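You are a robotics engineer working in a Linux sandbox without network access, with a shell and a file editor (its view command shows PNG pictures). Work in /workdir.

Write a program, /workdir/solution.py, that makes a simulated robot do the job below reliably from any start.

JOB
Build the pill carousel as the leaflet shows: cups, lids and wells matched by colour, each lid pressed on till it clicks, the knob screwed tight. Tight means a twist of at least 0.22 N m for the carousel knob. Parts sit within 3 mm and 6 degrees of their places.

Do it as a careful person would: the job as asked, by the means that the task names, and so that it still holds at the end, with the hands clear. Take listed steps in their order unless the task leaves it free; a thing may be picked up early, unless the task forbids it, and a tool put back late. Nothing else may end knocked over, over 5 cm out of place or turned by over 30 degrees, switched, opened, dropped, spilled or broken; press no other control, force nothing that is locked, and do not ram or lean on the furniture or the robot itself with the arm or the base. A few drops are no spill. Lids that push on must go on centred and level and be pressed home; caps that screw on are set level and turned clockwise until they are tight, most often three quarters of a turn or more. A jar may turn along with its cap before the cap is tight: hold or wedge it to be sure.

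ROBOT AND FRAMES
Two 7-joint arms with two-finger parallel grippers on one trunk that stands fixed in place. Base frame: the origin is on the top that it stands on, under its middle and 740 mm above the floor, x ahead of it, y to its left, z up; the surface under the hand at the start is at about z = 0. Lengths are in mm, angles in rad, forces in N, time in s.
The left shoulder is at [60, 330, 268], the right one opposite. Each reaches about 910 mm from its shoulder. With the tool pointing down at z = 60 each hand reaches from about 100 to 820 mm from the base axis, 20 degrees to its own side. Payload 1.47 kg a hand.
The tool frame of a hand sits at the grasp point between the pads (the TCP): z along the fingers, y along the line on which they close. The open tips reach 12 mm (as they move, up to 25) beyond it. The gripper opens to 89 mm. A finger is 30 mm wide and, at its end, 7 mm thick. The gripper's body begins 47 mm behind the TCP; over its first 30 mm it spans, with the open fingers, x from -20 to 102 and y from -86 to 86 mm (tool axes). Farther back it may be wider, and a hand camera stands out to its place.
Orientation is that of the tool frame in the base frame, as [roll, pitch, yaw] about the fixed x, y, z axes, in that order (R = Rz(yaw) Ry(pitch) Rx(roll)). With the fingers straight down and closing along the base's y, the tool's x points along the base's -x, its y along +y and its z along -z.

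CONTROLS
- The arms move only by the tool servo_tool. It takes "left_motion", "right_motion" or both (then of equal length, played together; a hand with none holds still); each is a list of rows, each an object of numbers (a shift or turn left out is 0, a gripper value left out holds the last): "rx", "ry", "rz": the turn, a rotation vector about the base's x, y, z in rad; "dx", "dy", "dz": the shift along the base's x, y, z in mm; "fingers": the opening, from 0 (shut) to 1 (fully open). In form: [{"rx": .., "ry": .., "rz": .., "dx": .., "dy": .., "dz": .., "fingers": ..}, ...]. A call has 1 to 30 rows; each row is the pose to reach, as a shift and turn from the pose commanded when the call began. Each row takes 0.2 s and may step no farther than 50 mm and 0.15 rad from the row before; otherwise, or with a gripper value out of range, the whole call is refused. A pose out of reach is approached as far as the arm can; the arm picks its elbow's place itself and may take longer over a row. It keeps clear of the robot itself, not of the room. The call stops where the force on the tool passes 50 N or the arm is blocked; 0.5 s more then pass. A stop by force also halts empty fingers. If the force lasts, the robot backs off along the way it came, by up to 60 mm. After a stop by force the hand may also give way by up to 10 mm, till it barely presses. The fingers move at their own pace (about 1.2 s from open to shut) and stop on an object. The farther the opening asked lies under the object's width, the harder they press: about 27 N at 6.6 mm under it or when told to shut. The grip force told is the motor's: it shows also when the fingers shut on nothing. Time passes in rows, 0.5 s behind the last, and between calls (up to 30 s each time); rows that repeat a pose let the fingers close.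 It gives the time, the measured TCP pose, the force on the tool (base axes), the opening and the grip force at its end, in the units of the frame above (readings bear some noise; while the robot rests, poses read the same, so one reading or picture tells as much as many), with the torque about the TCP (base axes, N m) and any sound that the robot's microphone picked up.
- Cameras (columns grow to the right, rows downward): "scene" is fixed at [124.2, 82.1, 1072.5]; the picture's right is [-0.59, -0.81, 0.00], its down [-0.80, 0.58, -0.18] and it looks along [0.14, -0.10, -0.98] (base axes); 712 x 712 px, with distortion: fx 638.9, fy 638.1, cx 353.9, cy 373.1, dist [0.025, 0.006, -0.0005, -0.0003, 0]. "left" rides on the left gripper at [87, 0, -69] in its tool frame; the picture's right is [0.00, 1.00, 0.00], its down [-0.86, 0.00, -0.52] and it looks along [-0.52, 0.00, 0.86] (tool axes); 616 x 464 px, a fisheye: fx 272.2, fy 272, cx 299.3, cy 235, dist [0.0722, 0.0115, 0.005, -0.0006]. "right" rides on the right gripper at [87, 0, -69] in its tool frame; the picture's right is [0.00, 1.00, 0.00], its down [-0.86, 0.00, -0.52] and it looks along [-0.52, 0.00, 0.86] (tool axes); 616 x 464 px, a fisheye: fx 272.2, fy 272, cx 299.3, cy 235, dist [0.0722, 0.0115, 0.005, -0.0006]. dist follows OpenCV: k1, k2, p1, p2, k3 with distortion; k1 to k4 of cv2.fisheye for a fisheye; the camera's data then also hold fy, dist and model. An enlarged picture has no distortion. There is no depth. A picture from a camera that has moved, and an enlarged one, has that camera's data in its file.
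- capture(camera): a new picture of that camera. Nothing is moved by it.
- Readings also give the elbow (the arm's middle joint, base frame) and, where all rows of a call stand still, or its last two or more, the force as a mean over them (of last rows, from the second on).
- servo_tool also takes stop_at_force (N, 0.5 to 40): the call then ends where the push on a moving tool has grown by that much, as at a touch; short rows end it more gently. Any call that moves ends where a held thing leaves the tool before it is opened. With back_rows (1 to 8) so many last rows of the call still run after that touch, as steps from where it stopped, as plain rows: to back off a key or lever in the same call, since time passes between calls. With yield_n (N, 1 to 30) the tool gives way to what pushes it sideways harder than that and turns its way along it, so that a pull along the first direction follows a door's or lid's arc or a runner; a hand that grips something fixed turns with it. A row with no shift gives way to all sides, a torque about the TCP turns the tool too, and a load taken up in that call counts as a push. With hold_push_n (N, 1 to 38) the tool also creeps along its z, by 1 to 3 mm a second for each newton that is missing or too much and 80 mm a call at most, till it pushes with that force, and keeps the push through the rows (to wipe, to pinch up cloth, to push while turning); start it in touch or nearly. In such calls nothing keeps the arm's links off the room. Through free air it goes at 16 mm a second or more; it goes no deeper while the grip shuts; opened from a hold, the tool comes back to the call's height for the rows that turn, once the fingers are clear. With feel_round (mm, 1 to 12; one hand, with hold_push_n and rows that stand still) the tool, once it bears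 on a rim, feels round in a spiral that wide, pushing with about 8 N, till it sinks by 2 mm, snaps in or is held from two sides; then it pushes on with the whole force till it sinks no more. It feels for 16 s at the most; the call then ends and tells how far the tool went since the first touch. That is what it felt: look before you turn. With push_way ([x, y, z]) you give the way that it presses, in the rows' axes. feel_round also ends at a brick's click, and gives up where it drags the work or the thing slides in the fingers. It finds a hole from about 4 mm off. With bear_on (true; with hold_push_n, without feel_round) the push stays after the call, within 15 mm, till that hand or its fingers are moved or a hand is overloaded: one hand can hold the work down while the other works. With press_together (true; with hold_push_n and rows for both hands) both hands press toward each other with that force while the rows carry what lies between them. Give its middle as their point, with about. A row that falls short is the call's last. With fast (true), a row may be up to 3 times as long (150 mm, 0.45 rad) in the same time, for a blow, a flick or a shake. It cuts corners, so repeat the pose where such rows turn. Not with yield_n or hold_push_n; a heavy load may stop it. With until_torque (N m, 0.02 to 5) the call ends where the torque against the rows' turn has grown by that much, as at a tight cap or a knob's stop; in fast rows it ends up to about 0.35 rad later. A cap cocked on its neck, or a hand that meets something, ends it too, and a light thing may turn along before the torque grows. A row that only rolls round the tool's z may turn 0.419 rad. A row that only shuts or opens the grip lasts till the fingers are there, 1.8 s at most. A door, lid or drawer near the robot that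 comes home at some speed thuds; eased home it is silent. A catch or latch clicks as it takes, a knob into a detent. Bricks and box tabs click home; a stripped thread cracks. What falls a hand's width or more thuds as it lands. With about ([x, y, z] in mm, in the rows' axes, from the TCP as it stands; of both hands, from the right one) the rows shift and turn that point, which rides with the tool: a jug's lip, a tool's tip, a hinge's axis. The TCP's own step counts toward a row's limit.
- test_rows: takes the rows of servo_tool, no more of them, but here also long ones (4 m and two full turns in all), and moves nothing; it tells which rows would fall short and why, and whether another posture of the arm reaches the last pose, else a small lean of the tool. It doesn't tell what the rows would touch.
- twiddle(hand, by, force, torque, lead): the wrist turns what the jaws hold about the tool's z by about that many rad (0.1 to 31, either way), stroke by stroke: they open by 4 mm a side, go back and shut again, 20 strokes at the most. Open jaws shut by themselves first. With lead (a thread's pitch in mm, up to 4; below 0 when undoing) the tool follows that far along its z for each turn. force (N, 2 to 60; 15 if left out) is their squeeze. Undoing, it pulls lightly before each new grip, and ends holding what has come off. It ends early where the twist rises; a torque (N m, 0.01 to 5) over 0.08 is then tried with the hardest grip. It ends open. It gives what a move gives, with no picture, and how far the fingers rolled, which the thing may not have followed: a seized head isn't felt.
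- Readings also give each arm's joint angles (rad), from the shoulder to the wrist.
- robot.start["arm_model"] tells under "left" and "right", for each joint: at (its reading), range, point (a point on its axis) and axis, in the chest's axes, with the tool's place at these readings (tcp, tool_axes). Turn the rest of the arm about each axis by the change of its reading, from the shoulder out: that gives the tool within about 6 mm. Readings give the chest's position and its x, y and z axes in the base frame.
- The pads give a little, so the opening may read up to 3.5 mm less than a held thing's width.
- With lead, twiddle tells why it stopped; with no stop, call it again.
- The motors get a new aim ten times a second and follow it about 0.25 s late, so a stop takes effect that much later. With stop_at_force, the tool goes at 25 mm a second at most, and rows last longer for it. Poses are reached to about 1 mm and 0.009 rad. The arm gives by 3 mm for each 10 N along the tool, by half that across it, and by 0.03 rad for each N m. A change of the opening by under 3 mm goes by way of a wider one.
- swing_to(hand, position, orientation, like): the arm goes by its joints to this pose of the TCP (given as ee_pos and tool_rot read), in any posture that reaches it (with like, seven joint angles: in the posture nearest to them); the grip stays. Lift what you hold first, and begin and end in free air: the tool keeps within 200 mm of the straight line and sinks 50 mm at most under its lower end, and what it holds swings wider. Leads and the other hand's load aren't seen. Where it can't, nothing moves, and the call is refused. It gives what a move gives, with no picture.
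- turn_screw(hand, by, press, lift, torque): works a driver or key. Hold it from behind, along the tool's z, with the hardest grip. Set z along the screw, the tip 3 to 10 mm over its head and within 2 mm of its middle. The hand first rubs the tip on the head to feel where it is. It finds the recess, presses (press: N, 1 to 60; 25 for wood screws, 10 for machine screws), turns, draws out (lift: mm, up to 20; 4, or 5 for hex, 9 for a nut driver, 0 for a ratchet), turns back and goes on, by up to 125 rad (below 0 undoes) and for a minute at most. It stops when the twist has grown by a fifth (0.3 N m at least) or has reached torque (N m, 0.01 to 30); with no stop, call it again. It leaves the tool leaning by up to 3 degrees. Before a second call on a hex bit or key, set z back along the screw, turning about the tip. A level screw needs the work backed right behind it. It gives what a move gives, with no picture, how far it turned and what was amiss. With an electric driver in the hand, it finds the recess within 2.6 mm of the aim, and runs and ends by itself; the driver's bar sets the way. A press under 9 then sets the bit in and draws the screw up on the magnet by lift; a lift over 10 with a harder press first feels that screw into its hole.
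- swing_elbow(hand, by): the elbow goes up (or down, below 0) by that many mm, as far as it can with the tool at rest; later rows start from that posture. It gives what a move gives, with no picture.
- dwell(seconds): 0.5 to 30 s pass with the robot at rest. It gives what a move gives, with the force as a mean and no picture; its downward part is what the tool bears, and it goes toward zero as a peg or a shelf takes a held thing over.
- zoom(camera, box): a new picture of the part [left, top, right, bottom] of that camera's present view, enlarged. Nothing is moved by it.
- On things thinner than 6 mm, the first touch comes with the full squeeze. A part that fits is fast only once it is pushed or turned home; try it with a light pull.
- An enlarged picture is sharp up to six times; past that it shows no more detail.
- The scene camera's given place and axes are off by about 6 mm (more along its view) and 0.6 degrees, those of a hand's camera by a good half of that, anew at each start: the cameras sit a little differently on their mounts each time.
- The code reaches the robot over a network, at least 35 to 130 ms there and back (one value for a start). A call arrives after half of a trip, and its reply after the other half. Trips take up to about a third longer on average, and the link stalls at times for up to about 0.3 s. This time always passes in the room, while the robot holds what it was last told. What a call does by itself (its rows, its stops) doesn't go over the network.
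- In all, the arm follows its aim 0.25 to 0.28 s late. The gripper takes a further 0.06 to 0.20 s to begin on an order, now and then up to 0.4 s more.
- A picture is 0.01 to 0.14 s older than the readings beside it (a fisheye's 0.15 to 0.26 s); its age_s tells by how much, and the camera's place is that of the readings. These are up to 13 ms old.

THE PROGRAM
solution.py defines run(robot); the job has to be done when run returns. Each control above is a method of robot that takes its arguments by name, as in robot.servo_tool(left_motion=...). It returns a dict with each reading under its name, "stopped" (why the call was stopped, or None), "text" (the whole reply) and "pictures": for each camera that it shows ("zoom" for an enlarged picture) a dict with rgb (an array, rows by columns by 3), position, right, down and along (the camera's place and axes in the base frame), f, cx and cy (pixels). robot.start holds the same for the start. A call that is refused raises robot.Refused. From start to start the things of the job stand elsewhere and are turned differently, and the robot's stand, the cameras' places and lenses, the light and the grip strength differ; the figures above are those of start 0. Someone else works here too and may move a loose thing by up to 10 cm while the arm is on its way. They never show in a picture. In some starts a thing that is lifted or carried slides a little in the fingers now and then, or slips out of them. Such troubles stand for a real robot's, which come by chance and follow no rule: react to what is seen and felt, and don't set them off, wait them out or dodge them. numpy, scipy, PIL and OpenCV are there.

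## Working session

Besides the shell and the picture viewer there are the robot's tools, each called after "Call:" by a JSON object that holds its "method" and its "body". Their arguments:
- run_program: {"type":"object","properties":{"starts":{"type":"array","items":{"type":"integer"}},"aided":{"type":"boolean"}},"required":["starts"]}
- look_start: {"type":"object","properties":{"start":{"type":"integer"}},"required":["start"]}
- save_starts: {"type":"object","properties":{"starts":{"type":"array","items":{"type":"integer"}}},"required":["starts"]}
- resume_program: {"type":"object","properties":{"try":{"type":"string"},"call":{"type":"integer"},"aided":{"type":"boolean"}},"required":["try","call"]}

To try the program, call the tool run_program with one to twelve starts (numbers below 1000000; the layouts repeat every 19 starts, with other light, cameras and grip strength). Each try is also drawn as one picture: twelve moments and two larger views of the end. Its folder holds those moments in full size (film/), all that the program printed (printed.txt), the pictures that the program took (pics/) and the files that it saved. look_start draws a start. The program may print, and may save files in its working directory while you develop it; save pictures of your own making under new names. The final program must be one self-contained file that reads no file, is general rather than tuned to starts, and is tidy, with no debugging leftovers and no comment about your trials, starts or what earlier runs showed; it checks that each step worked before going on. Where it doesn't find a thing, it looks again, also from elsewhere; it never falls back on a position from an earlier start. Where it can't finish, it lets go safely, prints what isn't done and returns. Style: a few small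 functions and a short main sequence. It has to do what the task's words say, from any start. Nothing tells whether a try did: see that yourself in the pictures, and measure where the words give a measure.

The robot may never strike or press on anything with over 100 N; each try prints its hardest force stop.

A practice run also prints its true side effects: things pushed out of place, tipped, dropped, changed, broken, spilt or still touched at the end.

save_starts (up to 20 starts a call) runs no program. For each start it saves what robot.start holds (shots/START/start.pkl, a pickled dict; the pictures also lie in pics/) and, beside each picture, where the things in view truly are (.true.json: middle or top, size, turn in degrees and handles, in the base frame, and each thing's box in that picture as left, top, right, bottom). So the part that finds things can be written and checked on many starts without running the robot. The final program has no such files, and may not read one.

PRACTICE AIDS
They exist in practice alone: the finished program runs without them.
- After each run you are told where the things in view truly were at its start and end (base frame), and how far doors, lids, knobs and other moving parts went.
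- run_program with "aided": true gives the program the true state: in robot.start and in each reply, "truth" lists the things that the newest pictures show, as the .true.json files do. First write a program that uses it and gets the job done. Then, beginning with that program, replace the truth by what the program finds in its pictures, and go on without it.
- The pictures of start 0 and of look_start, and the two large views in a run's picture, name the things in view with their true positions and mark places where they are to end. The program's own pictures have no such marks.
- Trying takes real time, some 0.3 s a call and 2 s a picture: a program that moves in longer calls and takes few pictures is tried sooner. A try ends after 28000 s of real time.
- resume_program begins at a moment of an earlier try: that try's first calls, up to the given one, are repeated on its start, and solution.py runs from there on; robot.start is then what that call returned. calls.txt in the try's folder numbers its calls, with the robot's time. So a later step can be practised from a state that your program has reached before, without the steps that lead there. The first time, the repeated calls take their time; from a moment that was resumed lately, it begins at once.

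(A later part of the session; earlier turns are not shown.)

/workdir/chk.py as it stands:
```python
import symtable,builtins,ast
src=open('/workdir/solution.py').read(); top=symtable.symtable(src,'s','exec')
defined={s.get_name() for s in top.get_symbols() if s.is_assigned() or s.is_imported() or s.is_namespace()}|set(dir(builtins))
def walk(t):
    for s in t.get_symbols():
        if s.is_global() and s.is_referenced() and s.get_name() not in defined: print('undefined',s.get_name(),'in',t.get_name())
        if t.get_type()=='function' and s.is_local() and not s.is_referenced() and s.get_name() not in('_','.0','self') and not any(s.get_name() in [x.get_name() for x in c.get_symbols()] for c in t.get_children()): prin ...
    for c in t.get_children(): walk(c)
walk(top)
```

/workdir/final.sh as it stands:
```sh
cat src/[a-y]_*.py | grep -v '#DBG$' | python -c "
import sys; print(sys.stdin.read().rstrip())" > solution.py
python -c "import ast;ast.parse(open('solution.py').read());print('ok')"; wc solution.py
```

Call:
{"method": "run_program", "body": {"starts": [131,130,159,123]}}

```text
start 131: the program ran to its end; ended at 1040 s after 441 calls; force stops 0; side effects: none; picture: runs/048_start131/film.png
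truly, at the start (base frame, mm): carousel base middle [333.0, -258.0, 50.0], turned -88.0 degrees; red pill cup middle [137.0, 45.0, 21.0], turned -140.0 degrees; orange pill cup middle [437.0, -8.0, 21.0], turned 138.0 degrees; yellow pill cup middle [319.0, -97.0, 21.0], turned -85.0 degrees; green pill cup middle [370.0, 106.0, 21.0], turned -137.0 degrees; blue pill cup middle [315.0, -24.0, 21.0], turned -141.0 degrees; purple pill cup middle [145.0, -189.0, 21.0], turned -121.0 degrees; pink pill cup middle [407.0, -72.0, 21.0], turned -179.0 degrees; grey pill cup middle [208.0, -27.0, 21.0], turned -26.0 degrees; spacer sleeve middle [419.0, -404.0, 26.0], turned 54.0 degrees; carousel cover middle [616.0, 16.0, 13.0], turned 145.0 degrees; red cup lid middle [360.0, -423.0, 7.0], turned -102.0 degrees; orange cup lid middle [356.0, -585.0, 7.0], turned -71.0 degrees; yellow cup lid middle [463.0, -529.0, 7.0], turned 107.0 degrees; green cup lid middle [292.0, -435.0, 7.0], turned 155.0 degrees; blue cup lid middle [139.0, -561.0, 7.0], turned -153.0 degrees
truly, at the end (base frame, mm): carousel base middle [333.0, -259.0, 50.0], turned -88.0 degrees; red pill cup middle [266.0, -261.0, 35.0], turned 112.0 degrees; orange pill cup middle [284.0, -212.0, 35.0], turned -174.0 degrees; yellow pill cup middle [330.0, -190.0, 35.0], turned -46.0 degrees; green pill cup middle [379.0, -209.0, 35.0], turned -138.0 degrees; blue pill cup middle [402.0, -256.0, 35.0], turned 98.0 degrees; purple pill cup middle [384.0, -305.0, 35.0], turned -162.0 degrees; pink pill cup middle [336.0, -326.0, 35.0], turned 119.0 degrees; grey pill cup middle [287.0, -308.0, 35.0], turned -26.0 degrees; spacer sleeve middle [334.0, -258.0, 40.0], turned 83.0 degrees; carousel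 cover middle [333.0, -259.0, 78.0], turned 159.0 degrees; red cup lid middle [266.0, -261.0, 53.0], turned -2.0 degrees; orange cup lid middle [284.0, -212.0, 53.0], turned 9.0 degrees; yellow cup lid middle [330.0, -190.0, 53.0], turned -174.0 degrees; green cup lid middle [379.0, -209.0, 53.0], turned 145.0 degrees; blue cup lid middle [402.0, -256.0, 53.0], turned 17.0 degrees
































































































































































































































































































































































































































































































































































































































































































































































































































































































































































































































































































































































































































































































































































































































































































































































































































































































































































































































































































































































































































































































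



































































































































































































































































































































































































































































END 1039.5 1201.066474199295 19

start 130: the program ran to its end; ended at 1232 s after 499 calls; force stops 0; side effects: none; picture: runs/048_start130/film.png
truly, at the start (base frame, mm): carousel base middle [293.0, -30.0, 50.0], turned -90.0 degrees; red pill cup middle [166.0, 315.0, 21.0], turned -54.0 degrees; orange pill cup middle [331.0, 137.0, 21.0], turned 139.0 degrees; yellow pill cup middle [273.0, 124.0, 21.0], turned -84.0 degrees; green pill cup middle [442.0, 270.0, 21.0], turned -113.0 degrees; blue pill cup middle [321.0, 232.0, 21.0], turned -106.0 degrees; purple pill cup middle [179.0, 136.0, 21.0], turned 150.0 degrees; pink pill cup middle [262.0, 305.0, 21.0], turned 76.0 degrees; grey pill cup middle [166.0, 251.0, 21.0], turned 95.0 degrees; spacer sleeve middle [459.0, 104.0, 26.0], turned -176.0 degrees; carousel cover middle [595.0, 262.0, 13.0], turned -9.0 degrees; red cup lid middle [220.0, -199.0, 7.0], turned -19.0 degrees; orange cup lid middle [295.0, -317.0, 7.0], turned -93.0 degrees; yellow cup lid middle [362.0, -300.0, 7.0], turned -57.0 degrees; green cup lid middle [123.0, -198.0, 7.0], turned 152.0 degrees; blue cup lid middle [174.0, -434.0, 7.0], turned 8.0 degrees
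truly, at the end (base frame, mm): carousel base middle [293.0, -31.0, 50.0], turned -91.0 degrees; red pill cup middle [226.0, -30.0, 35.0], turned -165.0 degrees; orange pill cup middle [246.0, 19.0, 35.0], turned -162.0 degrees; yellow pill cup middle [294.0, 38.0, 35.0], turned -85.0 degrees; green pill cup middle [343.0, 17.0, 35.0], turned -174.0 degrees; blue pill cup middle [362.0, -32.0, 35.0], turned -156.0 degrees; purple pill cup middle [341.0, -79.0, 35.0], turned 99.0 degrees; pink pill cup middle [293.0, -99.0, 35.0], turned -44.0 degrees; grey pill cup middle [245.0, -78.0, 35.0], turned 55.0 degrees; spacer sleeve middle [294.0, -31.0, 40.0], turned -176.0 degrees; carousel cover middle [294.0, -31.0, 78.0], turned 156.0 degrees; red cup lid middle [226.0, -30.0, 53.0], turned -1.0 degrees; orange cup lid middle [246.0, 19.0, 53.0], turned -23.0 degrees; yellow cup lid middle [294.0, 38.0, 53.0], turned -58.0 degrees; green cup lid middle [343.0, 17.0, 53.0], turned -149.0 degrees; blue cup lid middle [362.0, -32.0, 53.0], turned 137.0 degrees










































































































































































































































































































































































































































































































































































































































































































































































































































































































































































































































































































































































































































































































































































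
























































































































































































































































































































































































































































































































































































































































































































































































































































































































































































































































































































































































END 1232.4 1357.3664660453796 19

start 159: the program ran to its end; ended at 1536 s after 628 calls; force stops 0; side effects: none; picture: runs/048_start159/film.png
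truly, at the start (base frame, mm): carousel base middle [250.0, -20.0, 50.0], turned -90.0 degrees; red pill cup middle [-9.0, 216.0, 21.0], turned 0.0 degrees; orange pill cup middle [301.0, 130.0, 21.0], turned -105.0 degrees; yellow pill cup middle [241.0, 132.0, 21.0], turned -4.0 degrees; green pill cup middle [307.0, 292.0, 21.0], turned 145.0 degrees; blue pill cup middle [238.0, 216.0, 21.0], turned 26.0 degrees; purple pill cup middle [60.0, 107.0, 21.0], turned 150.0 degrees; pink pill cup middle [206.0, 293.0, 21.0], turned -78.0 degrees; grey pill cup middle [168.0, 185.0, 21.0], turned -43.0 degrees; spacer sleeve middle [414.0, -102.0, 26.0], turned -14.0 degrees; carousel cover middle [455.0, 205.0, 13.0], turned -84.0 degrees; red cup lid middle [180.0, -173.0, 7.0], turned -33.0 degrees; orange cup lid middle [205.0, -405.0, 7.0], turned -14.0 degrees; yellow cup lid middle [361.0, -290.0, 7.0], turned -64.0 degrees; green cup lid middle [152.0, -280.0, 7.0], turned -103.0 degrees; blue cup lid middle [134.0, -431.0, 7.0], turned -139.0 degrees
truly, at the end (base frame, mm): carousel base middle [251.0, -20.0, 50.0], turned -91.0 degrees; orange pill cup middle [203.0, 29.0, 35.0], turned -54.0 degrees; yellow pill cup middle [251.0, 48.0, 35.0], turned 16.0 degrees; green pill cup middle [299.0, 28.0, 35.0], turned 85.0 degrees; blue pill cup middle [319.0, -21.0, 35.0], turned -153.0 degrees; purple pill cup middle [299.0, -68.0, 35.0], turned -130.0 degrees; pink pill cup middle [250.0, -88.0, 35.0], turned -88.0 degrees; grey pill cup middle [202.0, -68.0, 35.0], turned -63.0 degrees; spacer sleeve middle [251.0, -20.0, 40.0], turned 6.0 degrees; carousel cover middle [251.0, -20.0, 78.0], turned 157.0 degrees; red cup lid middle [183.0, -19.0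, 53.0], turned 17.0 degrees; orange cup lid middle [203.0, 29.0, 53.0], turned 86.0 degrees; yellow cup lid middle [251.0, 48.0, 53.0], turned -64.0 degrees; green cup lid middle [299.0, 28.0, 53.0], turned 7.0 degrees; blue cup lid middle [319.0, -21.0, 53.0], turned -20.0 degrees; purple cup lid middle [299.0, -68.0, 53.0], turned -67.0 degrees


































































































































































































































































































































































































































































































































































































































































































































































































































































































































































































































































































































































































































































































































































































































































































































































































































































































































































































































































































































































































































































































































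
































































































































































































































































































































































































































END 1535.9 1606.4971973896027 19

start 123: the program ran to its end; ended at 1236 s after 515 calls; force stops 0; side effects: none; picture: runs/048_start123/film.png
truly, at the start (base frame, mm): carousel base middle [341.0, -178.0, 50.0], turned -92.0 degrees; red pill cup middle [131.0, 78.0, 21.0], turned 33.0 degrees; orange pill cup middle [452.0, 26.0, 21.0], turned -10.0 degrees; yellow pill cup middle [320.0, 0.0, 21.0], turned -24.0 degrees; green pill cup middle [461.0, 129.0, 21.0], turned -95.0 degrees; blue pill cup middle [434.0, -32.0, 21.0], turned -80.0 degrees; purple pill cup middle [193.0, -92.0, 21.0], turned -151.0 degrees; pink pill cup middle [350.0, 164.0, 21.0], turned -137.0 degrees; grey pill cup middle [356.0, 85.0, 21.0], turned -40.0 degrees; spacer sleeve middle [531.0, -135.0, 26.0], turned -66.0 degrees; carousel cover middle [643.0, 73.0, 13.0], turned 21.0 degrees; red cup lid middle [337.0, -327.0, 7.0], turned -93.0 degrees; orange cup lid middle [231.0, -400.0, 7.0], turned -69.0 degrees; yellow cup lid middle [411.0, -423.0, 7.0], turned -128.0 degrees; green cup lid middle [275.0, -335.0, 7.0], turned -90.0 degrees; blue cup lid middle [136.0, -431.0, 7.0], turned 139.0 degrees
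truly, at the end (base frame, mm): carousel base middle [342.0, -181.0, 50.0], turned -93.0 degrees; red pill cup middle [274.0, -178.0, 35.0], turned 13.0 degrees; orange pill cup middle [296.0, -131.0, 35.0], turned -30.0 degrees; yellow pill cup middle [345.0, -113.0, 35.0], turned -95.0 degrees; green pill cup middle [392.0, -135.0, 35.0], turned -163.0 degrees; blue pill cup middle [410.0, -184.0, 35.0], turned -50.0 degrees; purple pill cup middle [388.0, -232.0, 35.0], turned 169.0 degrees; pink pill cup middle [339.0, -249.0, 35.0], turned 154.0 degrees; grey pill cup middle [292.0, -227.0, 35.0], turned 20.0 degrees; spacer sleeve middle [342.0, -182.0, 40.0], turned -76.0 degrees; carousel cover middle [343.0, -182.0, 78.0], turned 155.0 degrees; red cup lid middle [274.0, -178.0, 53.0], turned -85.0 degrees; orange cup lid middle [296.0, -131.0, 53.0], turned -19.0 degrees; yellow cup lid middle [345.0, -113.0, 53.0], turned -128.0 degrees; green cup lid middle [392.0, -135.0, 53.0], turned -78.0 degrees; blue cup lid middle [410.0, -184.0, 53.0], turned -91.0 degrees























































































































































































































































































































































































































































































































































































































































































































































































































































































































































































































































































































































































































































































































































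











































































































































































































































































































































































































































































































































































































































































































































































































































































































































































































































































































































































































END 1235.7 1403.4406213760376 19
```

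```bash
cd /workdir; for d in runs/048_start*; do echo == $d; grep -E "round|doubt|found|An attempt|was clutter|TROUBLE|mount|leeway|refused|DIVERTED" $d/printed.txt | cut -c1-260; done
```

```text
== runs/048_start123
  round 7 792.0 -736.0
  round 13 792.0 -736.0
  mount right [-5.2   1.06  1.45 -6.41  3.01  1.5 ] [ 341.48 -177.68    0.      3.11    0.      0.  ] [0.85 0.87 0.81 0.87]
  mount left [ 3.06  1.16 -3.09  4.61 -2.72  2.39] [ 340.94 -178.9     0.      3.11    0.      0.  ] [0.92 0.84 0.84 0.82]
  found grc:0.76 yec:0.76 orc:0.70 rec:0.75 grc:0.78 pic:0.75 puc:0.80 blc:0.86 grl:0.76 yel:0.68 orl:0.65 rel:0.81 grl:0.62 pil:0.84 pul:0.74 bll:0.62 whs:0.68 whc:0.51 blk:0.81
An attempt at the green lid failed, as the green lid is not in the fingers.
== runs/048_start130
  round 10 760.0 -592.0
  round 18 760.0 -592.0
  mount right [ 0.21  0.77  1.02  3.47 -2.07  3.86] [293.51 -29.83   0.    -3.15   0.     0.  ] [0.86 0.86 0.83 0.88]
  mount left [-1.86 -1.17  6.75 -3.44 -4.98 -4.07] [293.3  -31.09   0.    -3.14   0.     0.  ] [0.88 0.9  0.87 0.9 ]
  found grc:0.74 yec:0.72 orc:0.70 rec:0.57 grc:0.62 pic:0.74 puc:0.74 blc:0.82 grl:0.78 yel:0.78 orl:0.79 rel:0.84 grl:0.81 pil:0.85 pul:0.86 bll:0.80 whs:0.80 whc:0.60 blk:0.78
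== runs/048_start131
  round 8 792.0 -840.0
  round 15 840.0 -840.0
  mount right [-4.2  -3.38  1.19  3.17 -0.89  2.01] [ 332.69 -259.18    0.     -3.1     0.      0.  ] [0.83 0.84 0.8  0.86]
  mount left [ 2.8  -3.42  1.92  1.44  0.55 -2.08] [ 331.71 -257.48    0.     -3.1     0.      0.  ] [0.88 0.85 0.82 0.88]
  found grc:0.74 yec:0.74 orc:0.66 rec:0.62 grc:0.68 pic:0.77 puc:0.72 blc:0.79 grl:0.81 yel:0.77 orl:0.71 rel:0.84 grl:0.69 pil:0.81 pul:0.80 bll:0.74 whs:0.79 whc:0.44 blk:0.77
== runs/048_start159
  round 10 696.0 -592.0
  round 18 696.0 -592.0
  mount right [ 1.27  2.74 -3.35 -6.92  3.41 -8.88] [249.11 -20.69   0.     3.14   0.     0.  ] [0.86 0.88 0.83 0.86]
  mount left [-1.45 -5.81  5.17 -1.24  1.6   1.02] [248.49 -18.83   0.     3.14   0.     0.  ] [0.84 0.89 0.84 0.9 ]
  doubt [('the red cup', np.float64(0.53))]
  found grc:0.70 yec:0.67 orc:0.58 rec:0.58 grc:0.73 pic:0.64 puc:0.71 blc:0.77 grl:0.73 yel:0.76 orl:0.79 rel:0.86 grl:0.81 pil:0.83 pul:0.85 bll:0.79 whs:0.84 whc:0.60 blk:0.77
An attempt at the blue cup failed, as the blue cup has slid in the fingers.
  leeway 2
An attempt at the black knob failed, as the black knob is not in the fingers.
  refused right 1 [-0.77 -1.2  -0.    2.95  0.    1.39  1.01] [-0.75 -1.29  0.    2.97  0.    1.45  2.6 ] [ 176.21 -437.94  191.  ] None
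  refused right 0 [-0.76 -1.25 -0.    2.96 -0.    1.42  1.81] [-0.75 -1.29  0.    2.97  0.    1.45  2.6 ] [ 176.21 -437.94  191.  ] None
  refused right 1 [-0.78 -1.26  0.02  2.97  0.02  1.45  2.14] [-0.75 -1.29  0.    2.97  0.    1.45  2.6 ] [ 176.21 -437.94  191.  ] None
  refused right 0 [-0.79 -1.27  0.03  2.97  0.03  1.45  2.35] [-0.75 -1.29  0.    2.97  0.    1.45  2.6 ] [ 176.21 -437.94  191.  ] None
```

```bash
cd /workdir; sh final.sh; python chk.py | grep -v "unused local"; awk 'length>120' solution.py; grep -n "DBG\|pickle\|merit\b" solution.py; cp -r src old/src13; cp solution.py old/solution_final13.py; sed -n '/^def survey/,/^YAWS/p' solution.py
```

```text
ok
 1541 10229 77791 solution.py
417:    for merit, part, foot in sorted(offers, key=lambda offer: -offer[0]):
419:        if merit > 0.1 and part.pose is None and vacant:
422:            sure += merit > 0.55 or part.kind is COVER
1345:    merit = covered - 0.05 * np.hypot(x, z - 15) + job.random.uniform(0, 99 * job.leeway, len(x))
1346:    best = (merit * (covered > 6)).argmax()
def survey(job):
    """Finds the base, calibrates both cameras on it, and maps the table."""
    views = [hand.first_view for hand in job.hands]
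    for _ in range(2):   # the second round reaches into the space that the first has shown to be free
        for hand in job.hands:
            hand.choose_rest()
        for hand in job.hands:
            views += look_round(hand)
        job.room = Room(views, [])
    spot_base(job, views)
    map_table(job, views)
    for hand in job.hands:
        views += calibrate_on_base(job, hand)
    for more in chain([[]], map(look_elsewhere, job.hands * 2)):
        views += more
        if map_table(job, views):
            break


# ---------------------------------------------------------------- taking a part

YAWS = np.radians(np.arange(0, 360, 10))
```

Call:
{"method": "run_program", "body": {"starts": [119,120,150,122,149,124,125,126,178,132,136,128]}}

```text
start 119: the program ran to its end; ended at 1245 s after 554 calls; force stops 0; side effects: none; picture: runs/049_start119/film.png
truly, at the start (base frame, mm): carousel base middle [340.0, -83.0, 50.0], turned -89.0 degrees; red pill cup middle [119.0, 150.0, 21.0], turned 36.0 degrees; orange pill cup middle [426.0, 190.0, 21.0], turned 24.0 degrees; yellow pill cup middle [322.0, 101.0, 21.0], turned -137.0 degrees; green pill cup middle [358.0, 219.0, 21.0], turned 173.0 degrees; blue pill cup middle [312.0, 164.0, 21.0], turned -90.0 degrees; purple pill cup middle [154.0, 80.0, 21.0], turned -172.0 degrees; pink pill cup middle [274.0, 238.0, 21.0], turned -119.0 degrees; grey pill cup middle [209.0, 174.0, 21.0], turned -44.0 degrees; spacer sleeve middle [377.0, 115.0, 26.0], turned 80.0 degrees; carousel cover middle [603.0, 153.0, 13.0], turned 42.0 degrees; red cup lid middle [184.0, -138.0, 7.0], turned -79.0 degrees; orange cup lid middle [299.0, -433.0, 7.0], turned 21.0 degrees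; yellow cup lid middle [371.0, -320.0, 7.0], turned 42.0 degrees; green cup lid middle [202.0, -236.0, 7.0], turned -102.0 degrees; blue cup lid middle [156.0, -401.0, 7.0], turned -84.0 degrees
truly, at the end (base frame, mm): carousel base middle [338.0, -82.0, 50.0], turned -89.0 degrees; red pill cup middle [271.0, -83.0, 35.0], turned -15.0 degrees; orange pill cup middle [290.0, -34.0, 35.0], turned 63.0 degrees; yellow pill cup middle [338.0, -13.0, 35.0], turned -138.0 degrees; green pill cup middle [386.0, -33.0, 35.0], turned 122.0 degrees; blue pill cup middle [407.0, -80.0, 35.0], turned -130.0 degrees; purple pill cup middle [388.0, -129.0, 35.0], turned 125.0 degrees; pink pill cup middle [340.0, -150.0, 35.0], turned -125.0 degrees; grey pill cup middle [291.0, -131.0, 35.0], turned -25.0 degrees; spacer sleeve middle [339.0, -82.0, 40.0], turned 81.0 degrees; carousel cover middle [339.0, -82.0, 78.0], turned 159.0 degrees; red cup lid middle [271.0, -83.0, 53.0], turned -79.0 degrees; orange cup lid middle [290.0, -34.0, 53.0], turned 91.0 degrees; yellow cup lid middle [338.0, -13.0, 53.0], turned 52.0 degrees; green cup lid middle [386.0, -33.0, 53.0], turned -72.0 degrees; blue cup lid middle [407.0, -80.0, 53.0], turned -95.0 degrees
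An attempt at the red cup failed, as the red cup has slid in the fingers.
An attempt at the red cup failed, as the red cup has slid in the fingers.
An attempt at the purple cup failed, as the purple cup has slid in the fingers.
An attempt at the blue lid failed, as the blue lid has slid in the fingers.
An attempt at the black knob failed, as the fingers did not get down.
An attempt at the black knob failed, as the black knob is not where it was.

start 120: the program ran to its end; ended at 1073 s after 444 calls; force stops 0; side effects: none; picture: runs/049_start120/film.png
truly, at the start (base frame, mm): carousel base middle [376.0, 31.0, 50.0], turned -91.0 degrees; red pill cup middle [239.0, 291.0, 21.0], turned 132.0 degrees; orange pill cup middle [436.0, 234.0, 21.0], turned -132.0 degrees; yellow pill cup middle [366.0, 185.0, 21.0], turned -85.0 degrees; green pill cup middle [426.0, 297.0, 21.0], turned -4.0 degrees; blue pill cup middle [357.0, 270.0, 21.0], turned -73.0 degrees; purple pill cup middle [285.0, 196.0, 21.0], turned -91.0 degrees; pink pill cup middle [268.0, 375.0, 21.0], turned -73.0 degrees; grey pill cup middle [196.0, 163.0, 21.0], turned 105.0 degrees; spacer sleeve middle [212.0, 46.0, 26.0], turned 13.0 degrees; carousel cover middle [623.0, 262.0, 13.0], turned -63.0 degrees; red cup lid middle [353.0, -134.0, 7.0], turned -82.0 degrees; orange cup lid middle [349.0, -287.0, 7.0], turned -103.0 degrees; yellow cup lid middle [489.0, -197.0, 7.0], turned -101.0 degrees; green cup lid middle [154.0, -67.0, 7.0], turned -165.0 degrees; blue cup lid middle [273.0, -331.0, 7.0], turned -71.0 degrees
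truly, at the end (base frame, mm): carousel base middle [374.0, 33.0, 50.0], turned -90.0 degrees; red pill cup middle [306.0, 34.0, 35.0], turned 143.0 degrees; orange pill cup middle [327.0, 81.0, 35.0], turned -101.0 degrees; yellow pill cup middle [375.0, 101.0, 35.0], turned -84.0 degrees; green pill cup middle [423.0, 81.0, 35.0], turned -32.0 degrees; blue pill cup middle [442.0, 33.0, 35.0], turned -172.0 degrees; purple pill cup middle [422.0, -15.0, 35.0], turned -40.0 degrees; pink pill cup middle [374.0, -35.0, 35.0], turned -92.0 degrees; grey pill cup middle [326.0, -15.0, 35.0], turned 136.0 degrees; spacer sleeve middle [374.0, 33.0, 40.0], turned 34.0 degrees; carousel cover middle [374.0, 33.0, 78.0], turned 158.0 degrees; red cup lid middle [306.0, 34.0, 53.0], turned -32.0 degrees; orange cup lid middle [327.0, 81.0, 53.0], turned -62.0 degrees; yellow cup lid middle [375.0, 101.0, 53.0], turned -61.0 degrees; green cup lid middle [423.0, 81.0, 53.0], turned -114.0 degrees; blue cup lid middle [442.0, 33.0, 53.0], turned -100.0 degrees

start 150: the program ran to its end; ended at 1123 s after 468 calls; force stops 0; side effects: none; picture: runs/049_start150/film.png
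truly, at the start (base frame, mm): carousel base middle [333.0, -258.0, 50.0], turned -88.0 degrees; red pill cup middle [137.0, 45.0, 21.0], turned -140.0 degrees; orange pill cup middle [437.0, -8.0, 21.0], turned 138.0 degrees; yellow pill cup middle [319.0, -97.0, 21.0], turned -85.0 degrees; green pill cup middle [370.0, 106.0, 21.0], turned -137.0 degrees; blue pill cup middle [315.0, -24.0, 21.0], turned -141.0 degrees; purple pill cup middle [145.0, -189.0, 21.0], turned -121.0 degrees; pink pill cup middle [407.0, -72.0, 21.0], turned -179.0 degrees; grey pill cup middle [208.0, -27.0, 21.0], turned -26.0 degrees; spacer sleeve middle [419.0, -404.0, 26.0], turned 54.0 degrees; carousel cover middle [616.0, 16.0, 13.0], turned 145.0 degrees; red cup lid middle [360.0, -423.0, 7.0], turned -102.0 degrees; orange cup lid middle [356.0, -585.0, 7.0], turned -71.0 degrees; yellow cup lid middle [463.0, -529.0, 7.0], turned 107.0 degrees; green cup lid middle [292.0, -435.0, 7.0], turned 155.0 degrees; blue cup lid middle [139.0, -561.0, 7.0], turned -153.0 degrees
truly, at the end (base frame, mm): carousel base middle [329.0, -260.0, 50.0], turned -91.0 degrees; red pill cup middle [262.0, -259.0, 35.0], turned 109.0 degrees; orange pill cup middle [282.0, -211.0, 35.0], turned 114.0 degrees; yellow pill cup middle [331.0, -191.0, 35.0], turned -148.0 degrees; green pill cup middle [378.0, -212.0, 35.0], turned -170.0 degrees; blue pill cup middle [398.0, -261.0, 35.0], turned -122.0 degrees; purple pill cup middle [376.0, -308.0, 35.0], turned -162.0 degrees; pink pill cup middle [328.0, -327.0, 35.0], turned 120.0 degrees; grey pill cup middle [281.0, -307.0, 35.0], turned -145.0 degrees; spacer sleeve middle [330.0, -260.0, 40.0], turned 83.0 degrees; carousel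 cover middle [330.0, -260.0, 78.0], turned 155.0 degrees; red cup lid middle [262.0, -259.0, 53.0], turned -1.0 degrees; orange cup lid middle [282.0, -211.0, 53.0], turned -1.0 degrees; yellow cup lid middle [331.0, -191.0, 53.0], turned -173.0 degrees; green cup lid middle [378.0, -212.0, 53.0], turned 145.0 degrees; blue cup lid middle [398.0, -261.0, 53.0], turned -3.0 degrees

start 122: the program ran to its end; ended at 1288 s after 497 calls; force stops 0; side effects: none; picture: runs/049_start122/film.png
truly, at the start (base frame, mm): carousel base middle [359.0, -112.0, 50.0], turned -79.0 degrees; red pill cup middle [296.0, 187.0, 21.0], turned 130.0 degrees; orange pill cup middle [415.0, 115.0, 21.0], turned -111.0 degrees; yellow pill cup middle [445.0, 59.0, 21.0], turned 91.0 degrees; green pill cup middle [399.0, 177.0, 21.0], turned 40.0 degrees; blue pill cup middle [347.0, 82.0, 21.0], turned -103.0 degrees; purple pill cup middle [173.0, -79.0, 21.0], turned 118.0 degrees; pink pill cup middle [442.0, 238.0, 21.0], turned 156.0 degrees; grey pill cup middle [163.0, 124.0, 21.0], turned 157.0 degrees; spacer sleeve middle [223.0, 225.0, 26.0], turned 69.0 degrees; carousel cover middle [598.0, 147.0, 13.0], turned -12.0 degrees; red cup lid middle [344.0, -295.0, 7.0], turned -91.0 degrees; orange cup lid middle [462.0, -522.0, 7.0], turned -39.0 degrees; yellow cup lid middle [404.0, -406.0, 7.0], turned -101.0 degrees; green cup lid middle [137.0, -219.0, 7.0], turned 144.0 degrees; blue cup lid middle [299.0, -449.0, 7.0], turned -75.0 degrees
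truly, at the end (base frame, mm): carousel base middle [357.0, -110.0, 50.0], turned -79.0 degrees; red pill cup middle [291.0, -123.0, 35.0], turned 60.0 degrees; orange pill cup middle [301.0, -71.0, 35.0], turned -176.0 degrees; yellow pill cup middle [345.0, -43.0, 35.0], turned 120.0 degrees; green pill cup middle [396.0, -54.0, 35.0], turned -16.0 degrees; blue pill cup middle [425.0, -98.0, 35.0], turned -124.0 degrees; purple pill cup middle [414.0, -149.0, 35.0], turned -143.0 degrees; pink pill cup middle [371.0, -177.0, 35.0], turned 166.0 degrees; grey pill cup middle [320.0, -166.0, 35.0], turned 157.0 degrees; spacer sleeve middle [357.0, -110.0, 40.0], turned 43.0 degrees; carousel cover middle [358.0, -110.0, 78.0], turned 168.0 degrees; red cup lid middle [291.0, -123.0, 53.0], turned -13.0 degrees; orange cup lid middle [301.0, -71.0, 53.0], turned 30.0 degrees; yellow cup lid middle [345.0, -43.0, 53.0], turned -85.0 degrees; green cup lid middle [396.0, -54.0, 53.0], turned 75.0 degrees; blue cup lid middle [425.0, -98.0, 53.0], turned 34.0 degrees
An attempt at the green cup failed, as the green cup is not where it was.
An attempt at the orange cup failed, as the orange cup is not in the fingers.

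start 149: the program ran to its end; ended at 1273 s after 539 calls; force stops 0; side effects: none; picture: runs/049_start149/film.png
truly, at the start (base frame, mm): carousel base middle [293.0, -30.0, 50.0], turned -90.0 degrees; red pill cup middle [166.0, 315.0, 21.0], turned -54.0 degrees; orange pill cup middle [331.0, 137.0, 21.0], turned 139.0 degrees; yellow pill cup middle [273.0, 124.0, 21.0], turned -84.0 degrees; green pill cup middle [442.0, 270.0, 21.0], turned -113.0 degrees; blue pill cup middle [321.0, 232.0, 21.0], turned -106.0 degrees; purple pill cup middle [179.0, 136.0, 21.0], turned 150.0 degrees; pink pill cup middle [262.0, 305.0, 21.0], turned 76.0 degrees; grey pill cup middle [166.0, 251.0, 21.0], turned 95.0 degrees; spacer sleeve middle [459.0, 104.0, 26.0], turned -176.0 degrees; carousel cover middle [595.0, 262.0, 13.0], turned -9.0 degrees; red cup lid middle [220.0, -199.0, 7.0], turned -19.0 degrees; orange cup lid middle [295.0, -317.0, 7.0], turned -93.0 degrees; yellow cup lid middle [362.0, -300.0, 7.0], turned -57.0 degrees; green cup lid middle [123.0, -198.0, 7.0], turned 152.0 degrees; blue cup lid middle [174.0, -434.0, 7.0], turned 8.0 degrees
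truly, at the end (base frame, mm): carousel base middle [293.0, -31.0, 50.0], turned -91.0 degrees; red pill cup middle [225.0, -30.0, 35.0], turned -164.0 degrees; orange pill cup middle [246.0, 18.0, 35.0], turned -162.0 degrees; yellow pill cup middle [294.0, 38.0, 35.0], turned -85.0 degrees; green pill cup middle [342.0, 17.0, 35.0], turned -175.0 degrees; blue pill cup middle [361.0, -31.0, 35.0], turned -156.0 degrees; purple pill cup middle [341.0, -79.0, 35.0], turned 99.0 degrees; pink pill cup middle [292.0, -99.0, 35.0], turned 65.0 degrees; grey pill cup middle [245.0, -79.0, 35.0], turned 54.0 degrees; spacer sleeve middle [293.0, -31.0, 40.0], turned -176.0 degrees; carousel cover middle [293.0, -31.0, 78.0], turned 157.0 degrees; red cup lid middle [225.0, -30.0, 53.0], turned -20.0 degrees; orange cup lid middle [246.0, 18.0, 53.0], turned -23.0 degrees; yellow cup lid middle [294.0, 38.0, 53.0], turned -58.0 degrees; green cup lid middle [342.0, 17.0, 53.0], turned -160.0 degrees; blue cup lid middle [361.0, -31.0, 53.0], turned 127.0 degrees
An attempt at the pink cup failed, as the pink cup has slid in the fingers.
An attempt at the white cover failed, as the white cover has slid in the fingers.

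start 124: the program ran to its end; ended at 1171 s after 497 calls; force stops 0; side effects: none; picture: runs/049_start124/film.png
truly, at the start (base frame, mm): carousel base middle [259.0, -37.0, 50.0], turned -88.0 degrees; red pill cup middle [88.0, 197.0, 21.0], turned -87.0 degrees; orange pill cup middle [385.0, 248.0, 21.0], turned 138.0 degrees; yellow pill cup middle [434.0, 33.0, 21.0], turned -72.0 degrees; green pill cup middle [380.0, 335.0, 21.0], turned -54.0 degrees; blue pill cup middle [380.0, 137.0, 21.0], turned -107.0 degrees; purple pill cup middle [256.0, 151.0, 21.0], turned -9.0 degrees; pink pill cup middle [249.0, 247.0, 21.0], turned 78.0 degrees; grey pill cup middle [317.0, 184.0, 21.0], turned 106.0 degrees; spacer sleeve middle [194.0, 129.0, 26.0], turned -116.0 degrees; carousel cover middle [560.0, 236.0, 13.0], turned -43.0 degrees; red cup lid middle [329.0, -190.0, 7.0], turned -75.0 degrees; orange cup lid middle [318.0, -353.0, 7.0], turned -106.0 degrees; yellow cup lid middle [386.0, -258.0, 7.0], turned 173.0 degrees; green cup lid middle [214.0, -219.0, 7.0], turned -92.0 degrees; blue cup lid middle [175.0, -362.0, 7.0], turned -73.0 degrees
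truly, at the end (base frame, mm): carousel base middle [259.0, -38.0, 50.0], turned -88.0 degrees; red pill cup middle [191.0, -39.0, 35.0], turned -77.0 degrees; orange pill cup middle [209.0, 9.0, 35.0], turned 168.0 degrees; yellow pill cup middle [257.0, 31.0, 35.0], turned -53.0 degrees; green pill cup middle [306.0, 12.0, 35.0], turned -104.0 degrees; blue pill cup middle [328.0, -36.0, 35.0], turned -146.0 degrees; purple pill cup middle [309.0, -85.0, 35.0], turned 51.0 degrees; pink pill cup middle [261.0, -105.0, 35.0], turned 128.0 degrees; grey pill cup middle [212.0, -87.0, 35.0], turned 66.0 degrees; spacer sleeve middle [259.0, -38.0, 40.0], turned -137.0 degrees; carousel cover middle [259.0, -38.0, 78.0], turned 159.0 degrees; red cup lid middle [191.0, -39.0, 53.0], turned -25.0 degrees; orange cup lid middle [209.0, 9.0, 53.0], turned -66.0 degrees; yellow cup lid middle [257.0, 31.0, 53.0], turned 173.0 degrees; green cup lid middle [306.0, 12.0, 53.0], turned -42.0 degrees; blue cup lid middle [328.0, -36.0, 53.0], turned 36.0 degrees
An attempt at the green lid failed, as the green lid is not in the fingers.

start 125: the program ran to its end; ended at 1106 s after 476 calls; force stops 0; side effects: none; picture: runs/049_start125/film.png
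truly, at the start (base frame, mm): carousel base middle [351.0, 34.0, 50.0], turned -92.0 degrees; red pill cup middle [237.0, 373.0, 21.0], turned 60.0 degrees; orange pill cup middle [330.0, 321.0, 21.0], turned -114.0 degrees; yellow pill cup middle [202.0, 117.0, 21.0], turned -60.0 degrees; green pill cup middle [384.0, 228.0, 21.0], turned -127.0 degrees; blue pill cup middle [410.0, 290.0, 21.0], turned 76.0 degrees; purple pill cup middle [191.0, 235.0, 21.0], turned 37.0 degrees; pink pill cup middle [393.0, 366.0, 21.0], turned 87.0 degrees; grey pill cup middle [285.0, 197.0, 21.0], turned 134.0 degrees; spacer sleeve middle [519.0, 60.0, 26.0], turned 109.0 degrees; carousel cover middle [560.0, 301.0, 13.0], turned -100.0 degrees; red cup lid middle [352.0, -127.0, 7.0], turned 114.0 degrees; orange cup lid middle [336.0, -306.0, 7.0], turned -99.0 degrees; yellow cup lid middle [519.0, -173.0, 7.0], turned 89.0 degrees; green cup lid middle [192.0, -19.0, 7.0], turned -117.0 degrees; blue cup lid middle [256.0, -268.0, 7.0], turned -124.0 degrees
truly, at the end (base frame, mm): carousel base middle [349.0, 33.0, 50.0], turned -92.0 degrees; red pill cup middle [282.0, 35.0, 35.0], turned -71.0 degrees; orange pill cup middle [303.0, 83.0, 35.0], turned -94.0 degrees; yellow pill cup middle [352.0, 101.0, 35.0], turned -30.0 degrees; green pill cup middle [399.0, 80.0, 35.0], turned -125.0 degrees; blue pill cup middle [418.0, 31.0, 35.0], turned 44.0 degrees; purple pill cup middle [395.0, -17.0, 35.0], turned 97.0 degrees; pink pill cup middle [347.0, -34.0, 35.0], turned 46.0 degrees; grey pill cup middle [300.0, -13.0, 35.0], turned 95.0 degrees; spacer sleeve middle [349.0, 33.0, 40.0], turned 116.0 degrees; carousel cover middle [349.0, 33.0, 78.0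], turned 155.0 degrees; red cup lid middle [282.0, 35.0, 53.0], turned 164.0 degrees; orange cup lid middle [303.0, 83.0, 53.0], turned -52.0 degrees; yellow cup lid middle [352.0, 101.0, 53.0], turned 139.0 degrees; green cup lid middle [399.0, 80.0, 53.0], turned -87.0 degrees; blue cup lid middle [418.0, 31.0, 53.0], turned -153.0 degrees
An attempt at the blue cup failed, as the blue cup is not in the fingers.

start 126: the program ran to its end; ended at 1160 s after 489 calls; force stops 0; side effects: none; picture: runs/049_start126/film.png
truly, at the start (base frame, mm): carousel base middle [317.0, -178.0, 50.0], turned -92.0 degrees; red pill cup middle [401.0, 108.0, 21.0], turned -163.0 degrees; orange pill cup middle [465.0, 0.0, 21.0], turned 1.0 degrees; yellow pill cup middle [391.0, 42.0, 21.0], turned 11.0 degrees; green pill cup middle [506.0, 134.0, 21.0], turned 102.0 degrees; blue pill cup middle [326.0, 161.0, 21.0], turned 99.0 degrees; purple pill cup middle [205.0, -19.0, 21.0], turned 95.0 degrees; pink pill cup middle [503.0, 196.0, 21.0], turned -93.0 degrees; grey pill cup middle [282.0, 89.0, 21.0], turned -153.0 degrees; spacer sleeve middle [229.0, 167.0, 26.0], turned -172.0 degrees; carousel cover middle [653.0, 74.0, 13.0], turned -103.0 degrees; red cup lid middle [393.0, -330.0, 7.0], turned -81.0 degrees; orange cup lid middle [390.0, -557.0, 7.0], turned -8.0 degrees; yellow cup lid middle [517.0, -425.0, 7.0], turned -89.0 degrees; green cup lid middle [253.0, -331.0, 7.0], turned -101.0 degrees; blue cup lid middle [185.0, -415.0, 7.0], turned -51.0 degrees
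truly, at the end (base frame, mm): carousel base middle [317.0, -178.0, 50.0], turned -93.0 degrees; red pill cup middle [250.0, -174.0, 35.0], turned -153.0 degrees; orange pill cup middle [272.0, -127.0, 35.0], turned -23.0 degrees; yellow pill cup middle [321.0, -110.0, 35.0], turned -70.0 degrees; green pill cup middle [367.0, -132.0, 35.0], turned 153.0 degrees; blue pill cup middle [385.0, -181.0, 35.0], turned 108.0 degrees; purple pill cup middle [363.0, -228.0, 35.0], turned 55.0 degrees; pink pill cup middle [314.0, -246.0, 35.0], turned 6.0 degrees; grey pill cup middle [266.0, -223.0, 35.0], turned -104.0 degrees; spacer sleeve middle [317.0, -178.0, 40.0], turned 147.0 degrees; carousel cover middle [317.0, -178.0, 78.0], turned 155.0 degrees; red cup lid middle [250.0, -174.0, 53.0], turned -1.0 degrees; orange cup lid middle [272.0, -127.0, 53.0], turned 70.0 degrees; yellow cup lid middle [321.0, -110.0, 53.0], turned 40.0 degrees; green cup lid middle [367.0, -132.0, 53.0], turned -141.0 degrees; blue cup lid middle [385.0, -181.0, 53.0], turned 59.0 degrees
An attempt at the pink cup failed, as the pink cup has slid in the fingers.

start 178: the program ran to its end; ended at 1499 s after 591 calls; force stops 0; side effects: none; picture: runs/049_start178/film.png
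truly, at the start (base frame, mm): carousel base middle [250.0, -20.0, 50.0], turned -90.0 degrees; red pill cup middle [-10.0, 216.0, 21.0], turned 0.0 degrees; orange pill cup middle [301.0, 131.0, 21.0], turned -105.0 degrees; yellow pill cup middle [241.0, 132.0, 21.0], turned -4.0 degrees; green pill cup middle [307.0, 292.0, 21.0], turned 145.0 degrees; blue pill cup middle [238.0, 216.0, 21.0], turned 26.0 degrees; purple pill cup middle [60.0, 107.0, 21.0], turned 150.0 degrees; pink pill cup middle [206.0, 293.0, 21.0], turned -78.0 degrees; grey pill cup middle [168.0, 185.0, 21.0], turned -43.0 degrees; spacer sleeve middle [414.0, -102.0, 26.0], turned -14.0 degrees; carousel cover middle [455.0, 205.0, 13.0], turned -84.0 degrees; red cup lid middle [180.0, -173.0, 7.0], turned -33.0 degrees; orange cup lid middle [205.0, -405.0, 7.0], turned -14.0 degrees; yellow cup lid middle [361.0, -290.0, 7.0], turned -64.0 degrees; green cup lid middle [152.0, -280.0, 7.0], turned -103.0 degrees; blue cup lid middle [134.0, -431.0, 7.0], turned -139.0 degrees
truly, at the end (base frame, mm): carousel base middle [252.0, -22.0, 50.0], turned -90.0 degrees; red pill cup middle [184.0, -22.0, 35.0], turned 10.0 degrees; orange pill cup middle [204.0, 27.0, 35.0], turned -139.0 degrees; yellow pill cup middle [252.0, 46.0, 35.0], turned 18.0 degrees; green pill cup middle [300.0, 26.0, 35.0], turned 85.0 degrees; blue pill cup middle [320.0, -22.0, 35.0], turned 36.0 degrees; purple pill cup middle [300.0, -70.0, 35.0], turned -130.0 degrees; pink pill cup middle [251.0, -89.0, 35.0], turned -48.0 degrees; grey pill cup middle [204.0, -69.0, 35.0], turned -64.0 degrees; spacer sleeve middle [252.0, -22.0, 40.0], turned -5.0 degrees; carousel cover middle [252.0, -22.0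, 78.0], turned 157.0 degrees; red cup lid middle [184.0, -22.0, 53.0], turned -43.0 degrees; orange cup lid middle [204.0, 27.0, 53.0], turned 75.0 degrees; yellow cup lid middle [252.0, 46.0, 53.0], turned -64.0 degrees; green cup lid middle [300.0, 26.0, 53.0], turned 7.0 degrees; blue cup lid middle [320.0, -22.0, 53.0], turned -9.0 degrees
An attempt at the orange cup failed, as the orange cup is not where it was.

start 132: the program ran to its end; ended at 1107 s after 475 calls; force stops 0; side effects: none; picture: runs/049_start132/film.png
truly, at the start (base frame, mm): carousel base middle [327.0, -72.0, 50.0], turned -88.0 degrees; red pill cup middle [288.0, 206.0, 21.0], turned -150.0 degrees; orange pill cup middle [462.0, 167.0, 21.0], turned -81.0 degrees; yellow pill cup middle [442.0, 84.0, 21.0], turned 104.0 degrees; green pill cup middle [459.0, 271.0, 21.0], turned -96.0 degrees; blue pill cup middle [364.0, 130.0, 21.0], turned -121.0 degrees; purple pill cup middle [231.0, 84.0, 21.0], turned 118.0 degrees; pink pill cup middle [385.0, 212.0, 21.0], turned -140.0 degrees; grey pill cup middle [218.0, 201.0, 21.0], turned -114.0 degrees; spacer sleeve middle [309.0, 278.0, 26.0], turned -51.0 degrees; carousel cover middle [635.0, 169.0, 13.0], turned 39.0 degrees; red cup lid middle [332.0, -235.0, 7.0], turned -85.0 degrees; orange cup lid middle [313.0, -401.0, 7.0], turned 117.0 degrees; yellow cup lid middle [407.0, -311.0, 7.0], turned -98.0 degrees; green cup lid middle [237.0, -260.0, 7.0], turned -141.0 degrees; blue cup lid middle [144.0, -432.0, 7.0], turned -32.0 degrees
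truly, at the end (base frame, mm): carousel base middle [327.0, -72.0, 50.0], turned -88.0 degrees; red pill cup middle [259.0, -75.0, 35.0], turned -122.0 degrees; orange pill cup middle [277.0, -25.0, 35.0], turned -41.0 degrees; yellow pill cup middle [325.0, -4.0, 35.0], turned 115.0 degrees; green pill cup middle [373.0, -22.0, 35.0], turned -156.0 degrees; blue pill cup middle [395.0, -69.0, 35.0], turned -161.0 degrees; purple pill cup middle [377.0, -118.0, 35.0], turned -162.0 degrees; pink pill cup middle [329.0, -141.0, 35.0], turned -139.0 degrees; grey pill cup middle [281.0, -122.0, 35.0], turned 166.0 degrees; spacer sleeve middle [327.0, -72.0, 40.0], turned -101.0 degrees; carousel cover middle [327.0, -72.0, 78.0], turned 160.0 degrees; red cup lid middle [259.0, -75.0, 53.0], turned -24.0 degrees; orange cup lid middle [277.0, -25.0, 53.0], turned 177.0 degrees; yellow cup lid middle [325.0, -4.0, 53.0], turned -137.0 degrees; green cup lid middle [373.0, -22.0, 53.0], turned -122.0 degrees; blue cup lid middle [395.0, -69.0, 53.0], turned 98.0 degrees
An attempt at the red cup failed, as the red cup is not where it was.

start 136: the program ran to its end; ended at 2685 s after 1046 calls; force stops 0; side effects: none; picture: runs/049_start136/film.png
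truly, at the start (base frame, mm): carousel base middle [360.0, -63.0, 50.0], turned -88.0 degrees; red pill cup middle [238.0, 236.0, 21.0], turned -1.0 degrees; orange pill cup middle [441.0, 118.0, 21.0], turned -146.0 degrees; yellow pill cup middle [352.0, 91.0, 21.0], turned 137.0 degrees; green pill cup middle [453.0, 267.0, 21.0], turned -168.0 degrees; blue pill cup middle [331.0, 152.0, 21.0], turned -70.0 degrees; purple pill cup middle [173.0, -27.0, 21.0], turned -82.0 degrees; pink pill cup middle [413.0, 189.0, 21.0], turned 17.0 degrees; grey pill cup middle [240.0, 112.0, 21.0], turned -171.0 degrees; spacer sleeve middle [99.0, 45.0, 26.0], turned 3.0 degrees; carousel cover middle [643.0, 156.0, 13.0], turned 44.0 degrees; red cup lid middle [312.0, -210.0, 7.0], turned -86.0 degrees; orange cup lid middle [377.0, -388.0, 7.0], turned -79.0 degrees; yellow cup lid middle [516.0, -240.0, 7.0], turned -93.0 degrees; green cup lid middle [187.0, -171.0, 7.0], turned 54.0 degrees; blue cup lid middle [118.0, -439.0, 7.0], turned -44.0 degrees
truly, at the end (base frame, mm): carousel base middle [360.0, -63.0, 50.0], turned -88.0 degrees; red pill cup middle [291.0, -66.0, 35.0], turned 29.0 degrees; orange pill cup middle [310.0, -16.0, 35.0], turned -96.0 degrees; yellow pill cup middle [357.0, 5.0, 35.0], turned 158.0 degrees; green pill cup middle [406.0, -14.0, 35.0], turned -179.0 degrees; blue pill cup middle [428.0, -60.0, 35.0], turned -110.0 degrees; purple pill cup middle [410.0, -110.0, 35.0], turned 7.0 degrees; pink pill cup middle [362.0, -131.0, 35.0], turned 18.0 degrees; grey pill cup middle [314.0, -113.0, 35.0], turned 168.0 degrees; spacer sleeve middle [359.0, -63.0, 40.0], turned 35.0 degrees; carousel cover middle [551.0, 169.0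, 13.0], turned 40.0 degrees; red cup lid middle [291.0, -66.0, 53.0], turned -36.0 degrees; orange cup lid middle [310.0, -16.0, 53.0], turned -29.0 degrees; yellow cup lid middle [357.0, 5.0, 53.0], turned -73.0 degrees; green cup lid middle [406.0, -14.0, 53.0], turned -66.0 degrees; blue cup lid middle [428.0, -60.0, 53.0], turned 95.0 degrees
An attempt at the grey lid failed, as the grey lid has slid in the fingers.
An attempt at the white sleeve failed, as the white sleeve is not in the fingers.
An attempt at the white cover failed, as the white cover is not in the fingers.
An attempt at the white cover failed, as the white cover is not to be found.
An attempt at the white cover failed, as the white cover is not to be found.
An attempt at the white cover failed, as the left arm has no clear way.
An attempt at the white cover failed, as the white cover is not to be found.
An attempt at the white cover failed, as the left arm has no clear way.
An attempt at the white cover failed, as the left arm has no clear way.
An attempt at the white cover failed, as the left arm has no clear way.
An attempt at the white cover failed, as the left arm has no clear way.
An attempt at the white cover failed, as the left arm has no clear way.
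Stopped, as the white cover could not be fitted. Not fitted: the white cover, the black knob

start 128: the program ran to its end; ended at 1202 s after 529 calls; force stops 0; side effects: none; picture: runs/049_start128/film.png
truly, at the start (base frame, mm): carousel base middle [274.0, 21.0, 50.0], turned -95.0 degrees; red pill cup middle [263.0, 407.0, 21.0], turned 93.0 degrees; orange pill cup middle [461.0, 232.0, 21.0], turned -92.0 degrees; yellow pill cup middle [433.0, 167.0, 21.0], turned -53.0 degrees; green pill cup middle [474.0, 314.0, 21.0], turned 105.0 degrees; blue pill cup middle [343.0, 199.0, 21.0], turned -63.0 degrees; purple pill cup middle [180.0, 187.0, 21.0], turned 90.0 degrees; pink pill cup middle [333.0, 286.0, 21.0], turned 62.0 degrees; grey pill cup middle [248.0, 181.0, 21.0], turned 148.0 degrees; spacer sleeve middle [396.0, 361.0, 26.0], turned 20.0 degrees; carousel cover middle [627.0, 234.0, 13.0], turned -77.0 degrees; red cup lid middle [381.0, -133.0, 7.0], turned -76.0 degrees; orange cup lid middle [314.0, -323.0, 7.0], turned 118.0 degrees; yellow cup lid middle [459.0, -220.0, 7.0], turned -148.0 degrees; green cup lid middle [254.0, -148.0, 7.0], turned -99.0 degrees; blue cup lid middle [221.0, -271.0, 7.0], turned -79.0 degrees
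truly, at the end (base frame, mm): carousel base middle [274.0, 22.0, 50.0], turned -94.0 degrees; red pill cup middle [207.0, 28.0, 35.0], turned 133.0 degrees; orange pill cup middle [229.0, 74.0, 35.0], turned -61.0 degrees; yellow pill cup middle [280.0, 89.0, 35.0], turned -63.0 degrees; green pill cup middle [326.0, 66.0, 35.0], turned 76.0 degrees; blue pill cup middle [342.0, 17.0, 35.0], turned -112.0 degrees; purple pill cup middle [319.0, -29.0, 35.0], turned 156.0 degrees; pink pill cup middle [269.0, -45.0, 35.0], turned 42.0 degrees; grey pill cup middle [223.0, -22.0, 35.0], turned 125.0 degrees; spacer sleeve middle [274.0, 22.0, 40.0], turned -89.0 degrees; carousel cover middle [274.0, 22.0, 78.0], turned 152.0 degrees; red cup lid middle [207.0, 28.0, 53.0], turned -43.0 degrees; orange cup lid middle [229.0, 74.0, 53.0], turned 128.0 degrees; yellow cup lid middle [280.0, 89.0, 53.0], turned -28.0 degrees; green cup lid middle [326.0, 66.0, 53.0], turned -58.0 degrees; blue cup lid middle [342.0, 17.0, 53.0], turned -69.0 degrees
An attempt at the red cup failed, as the red cup has slid in the fingers.
An attempt at the white sleeve failed, as the white sleeve is not in the fingers.
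```

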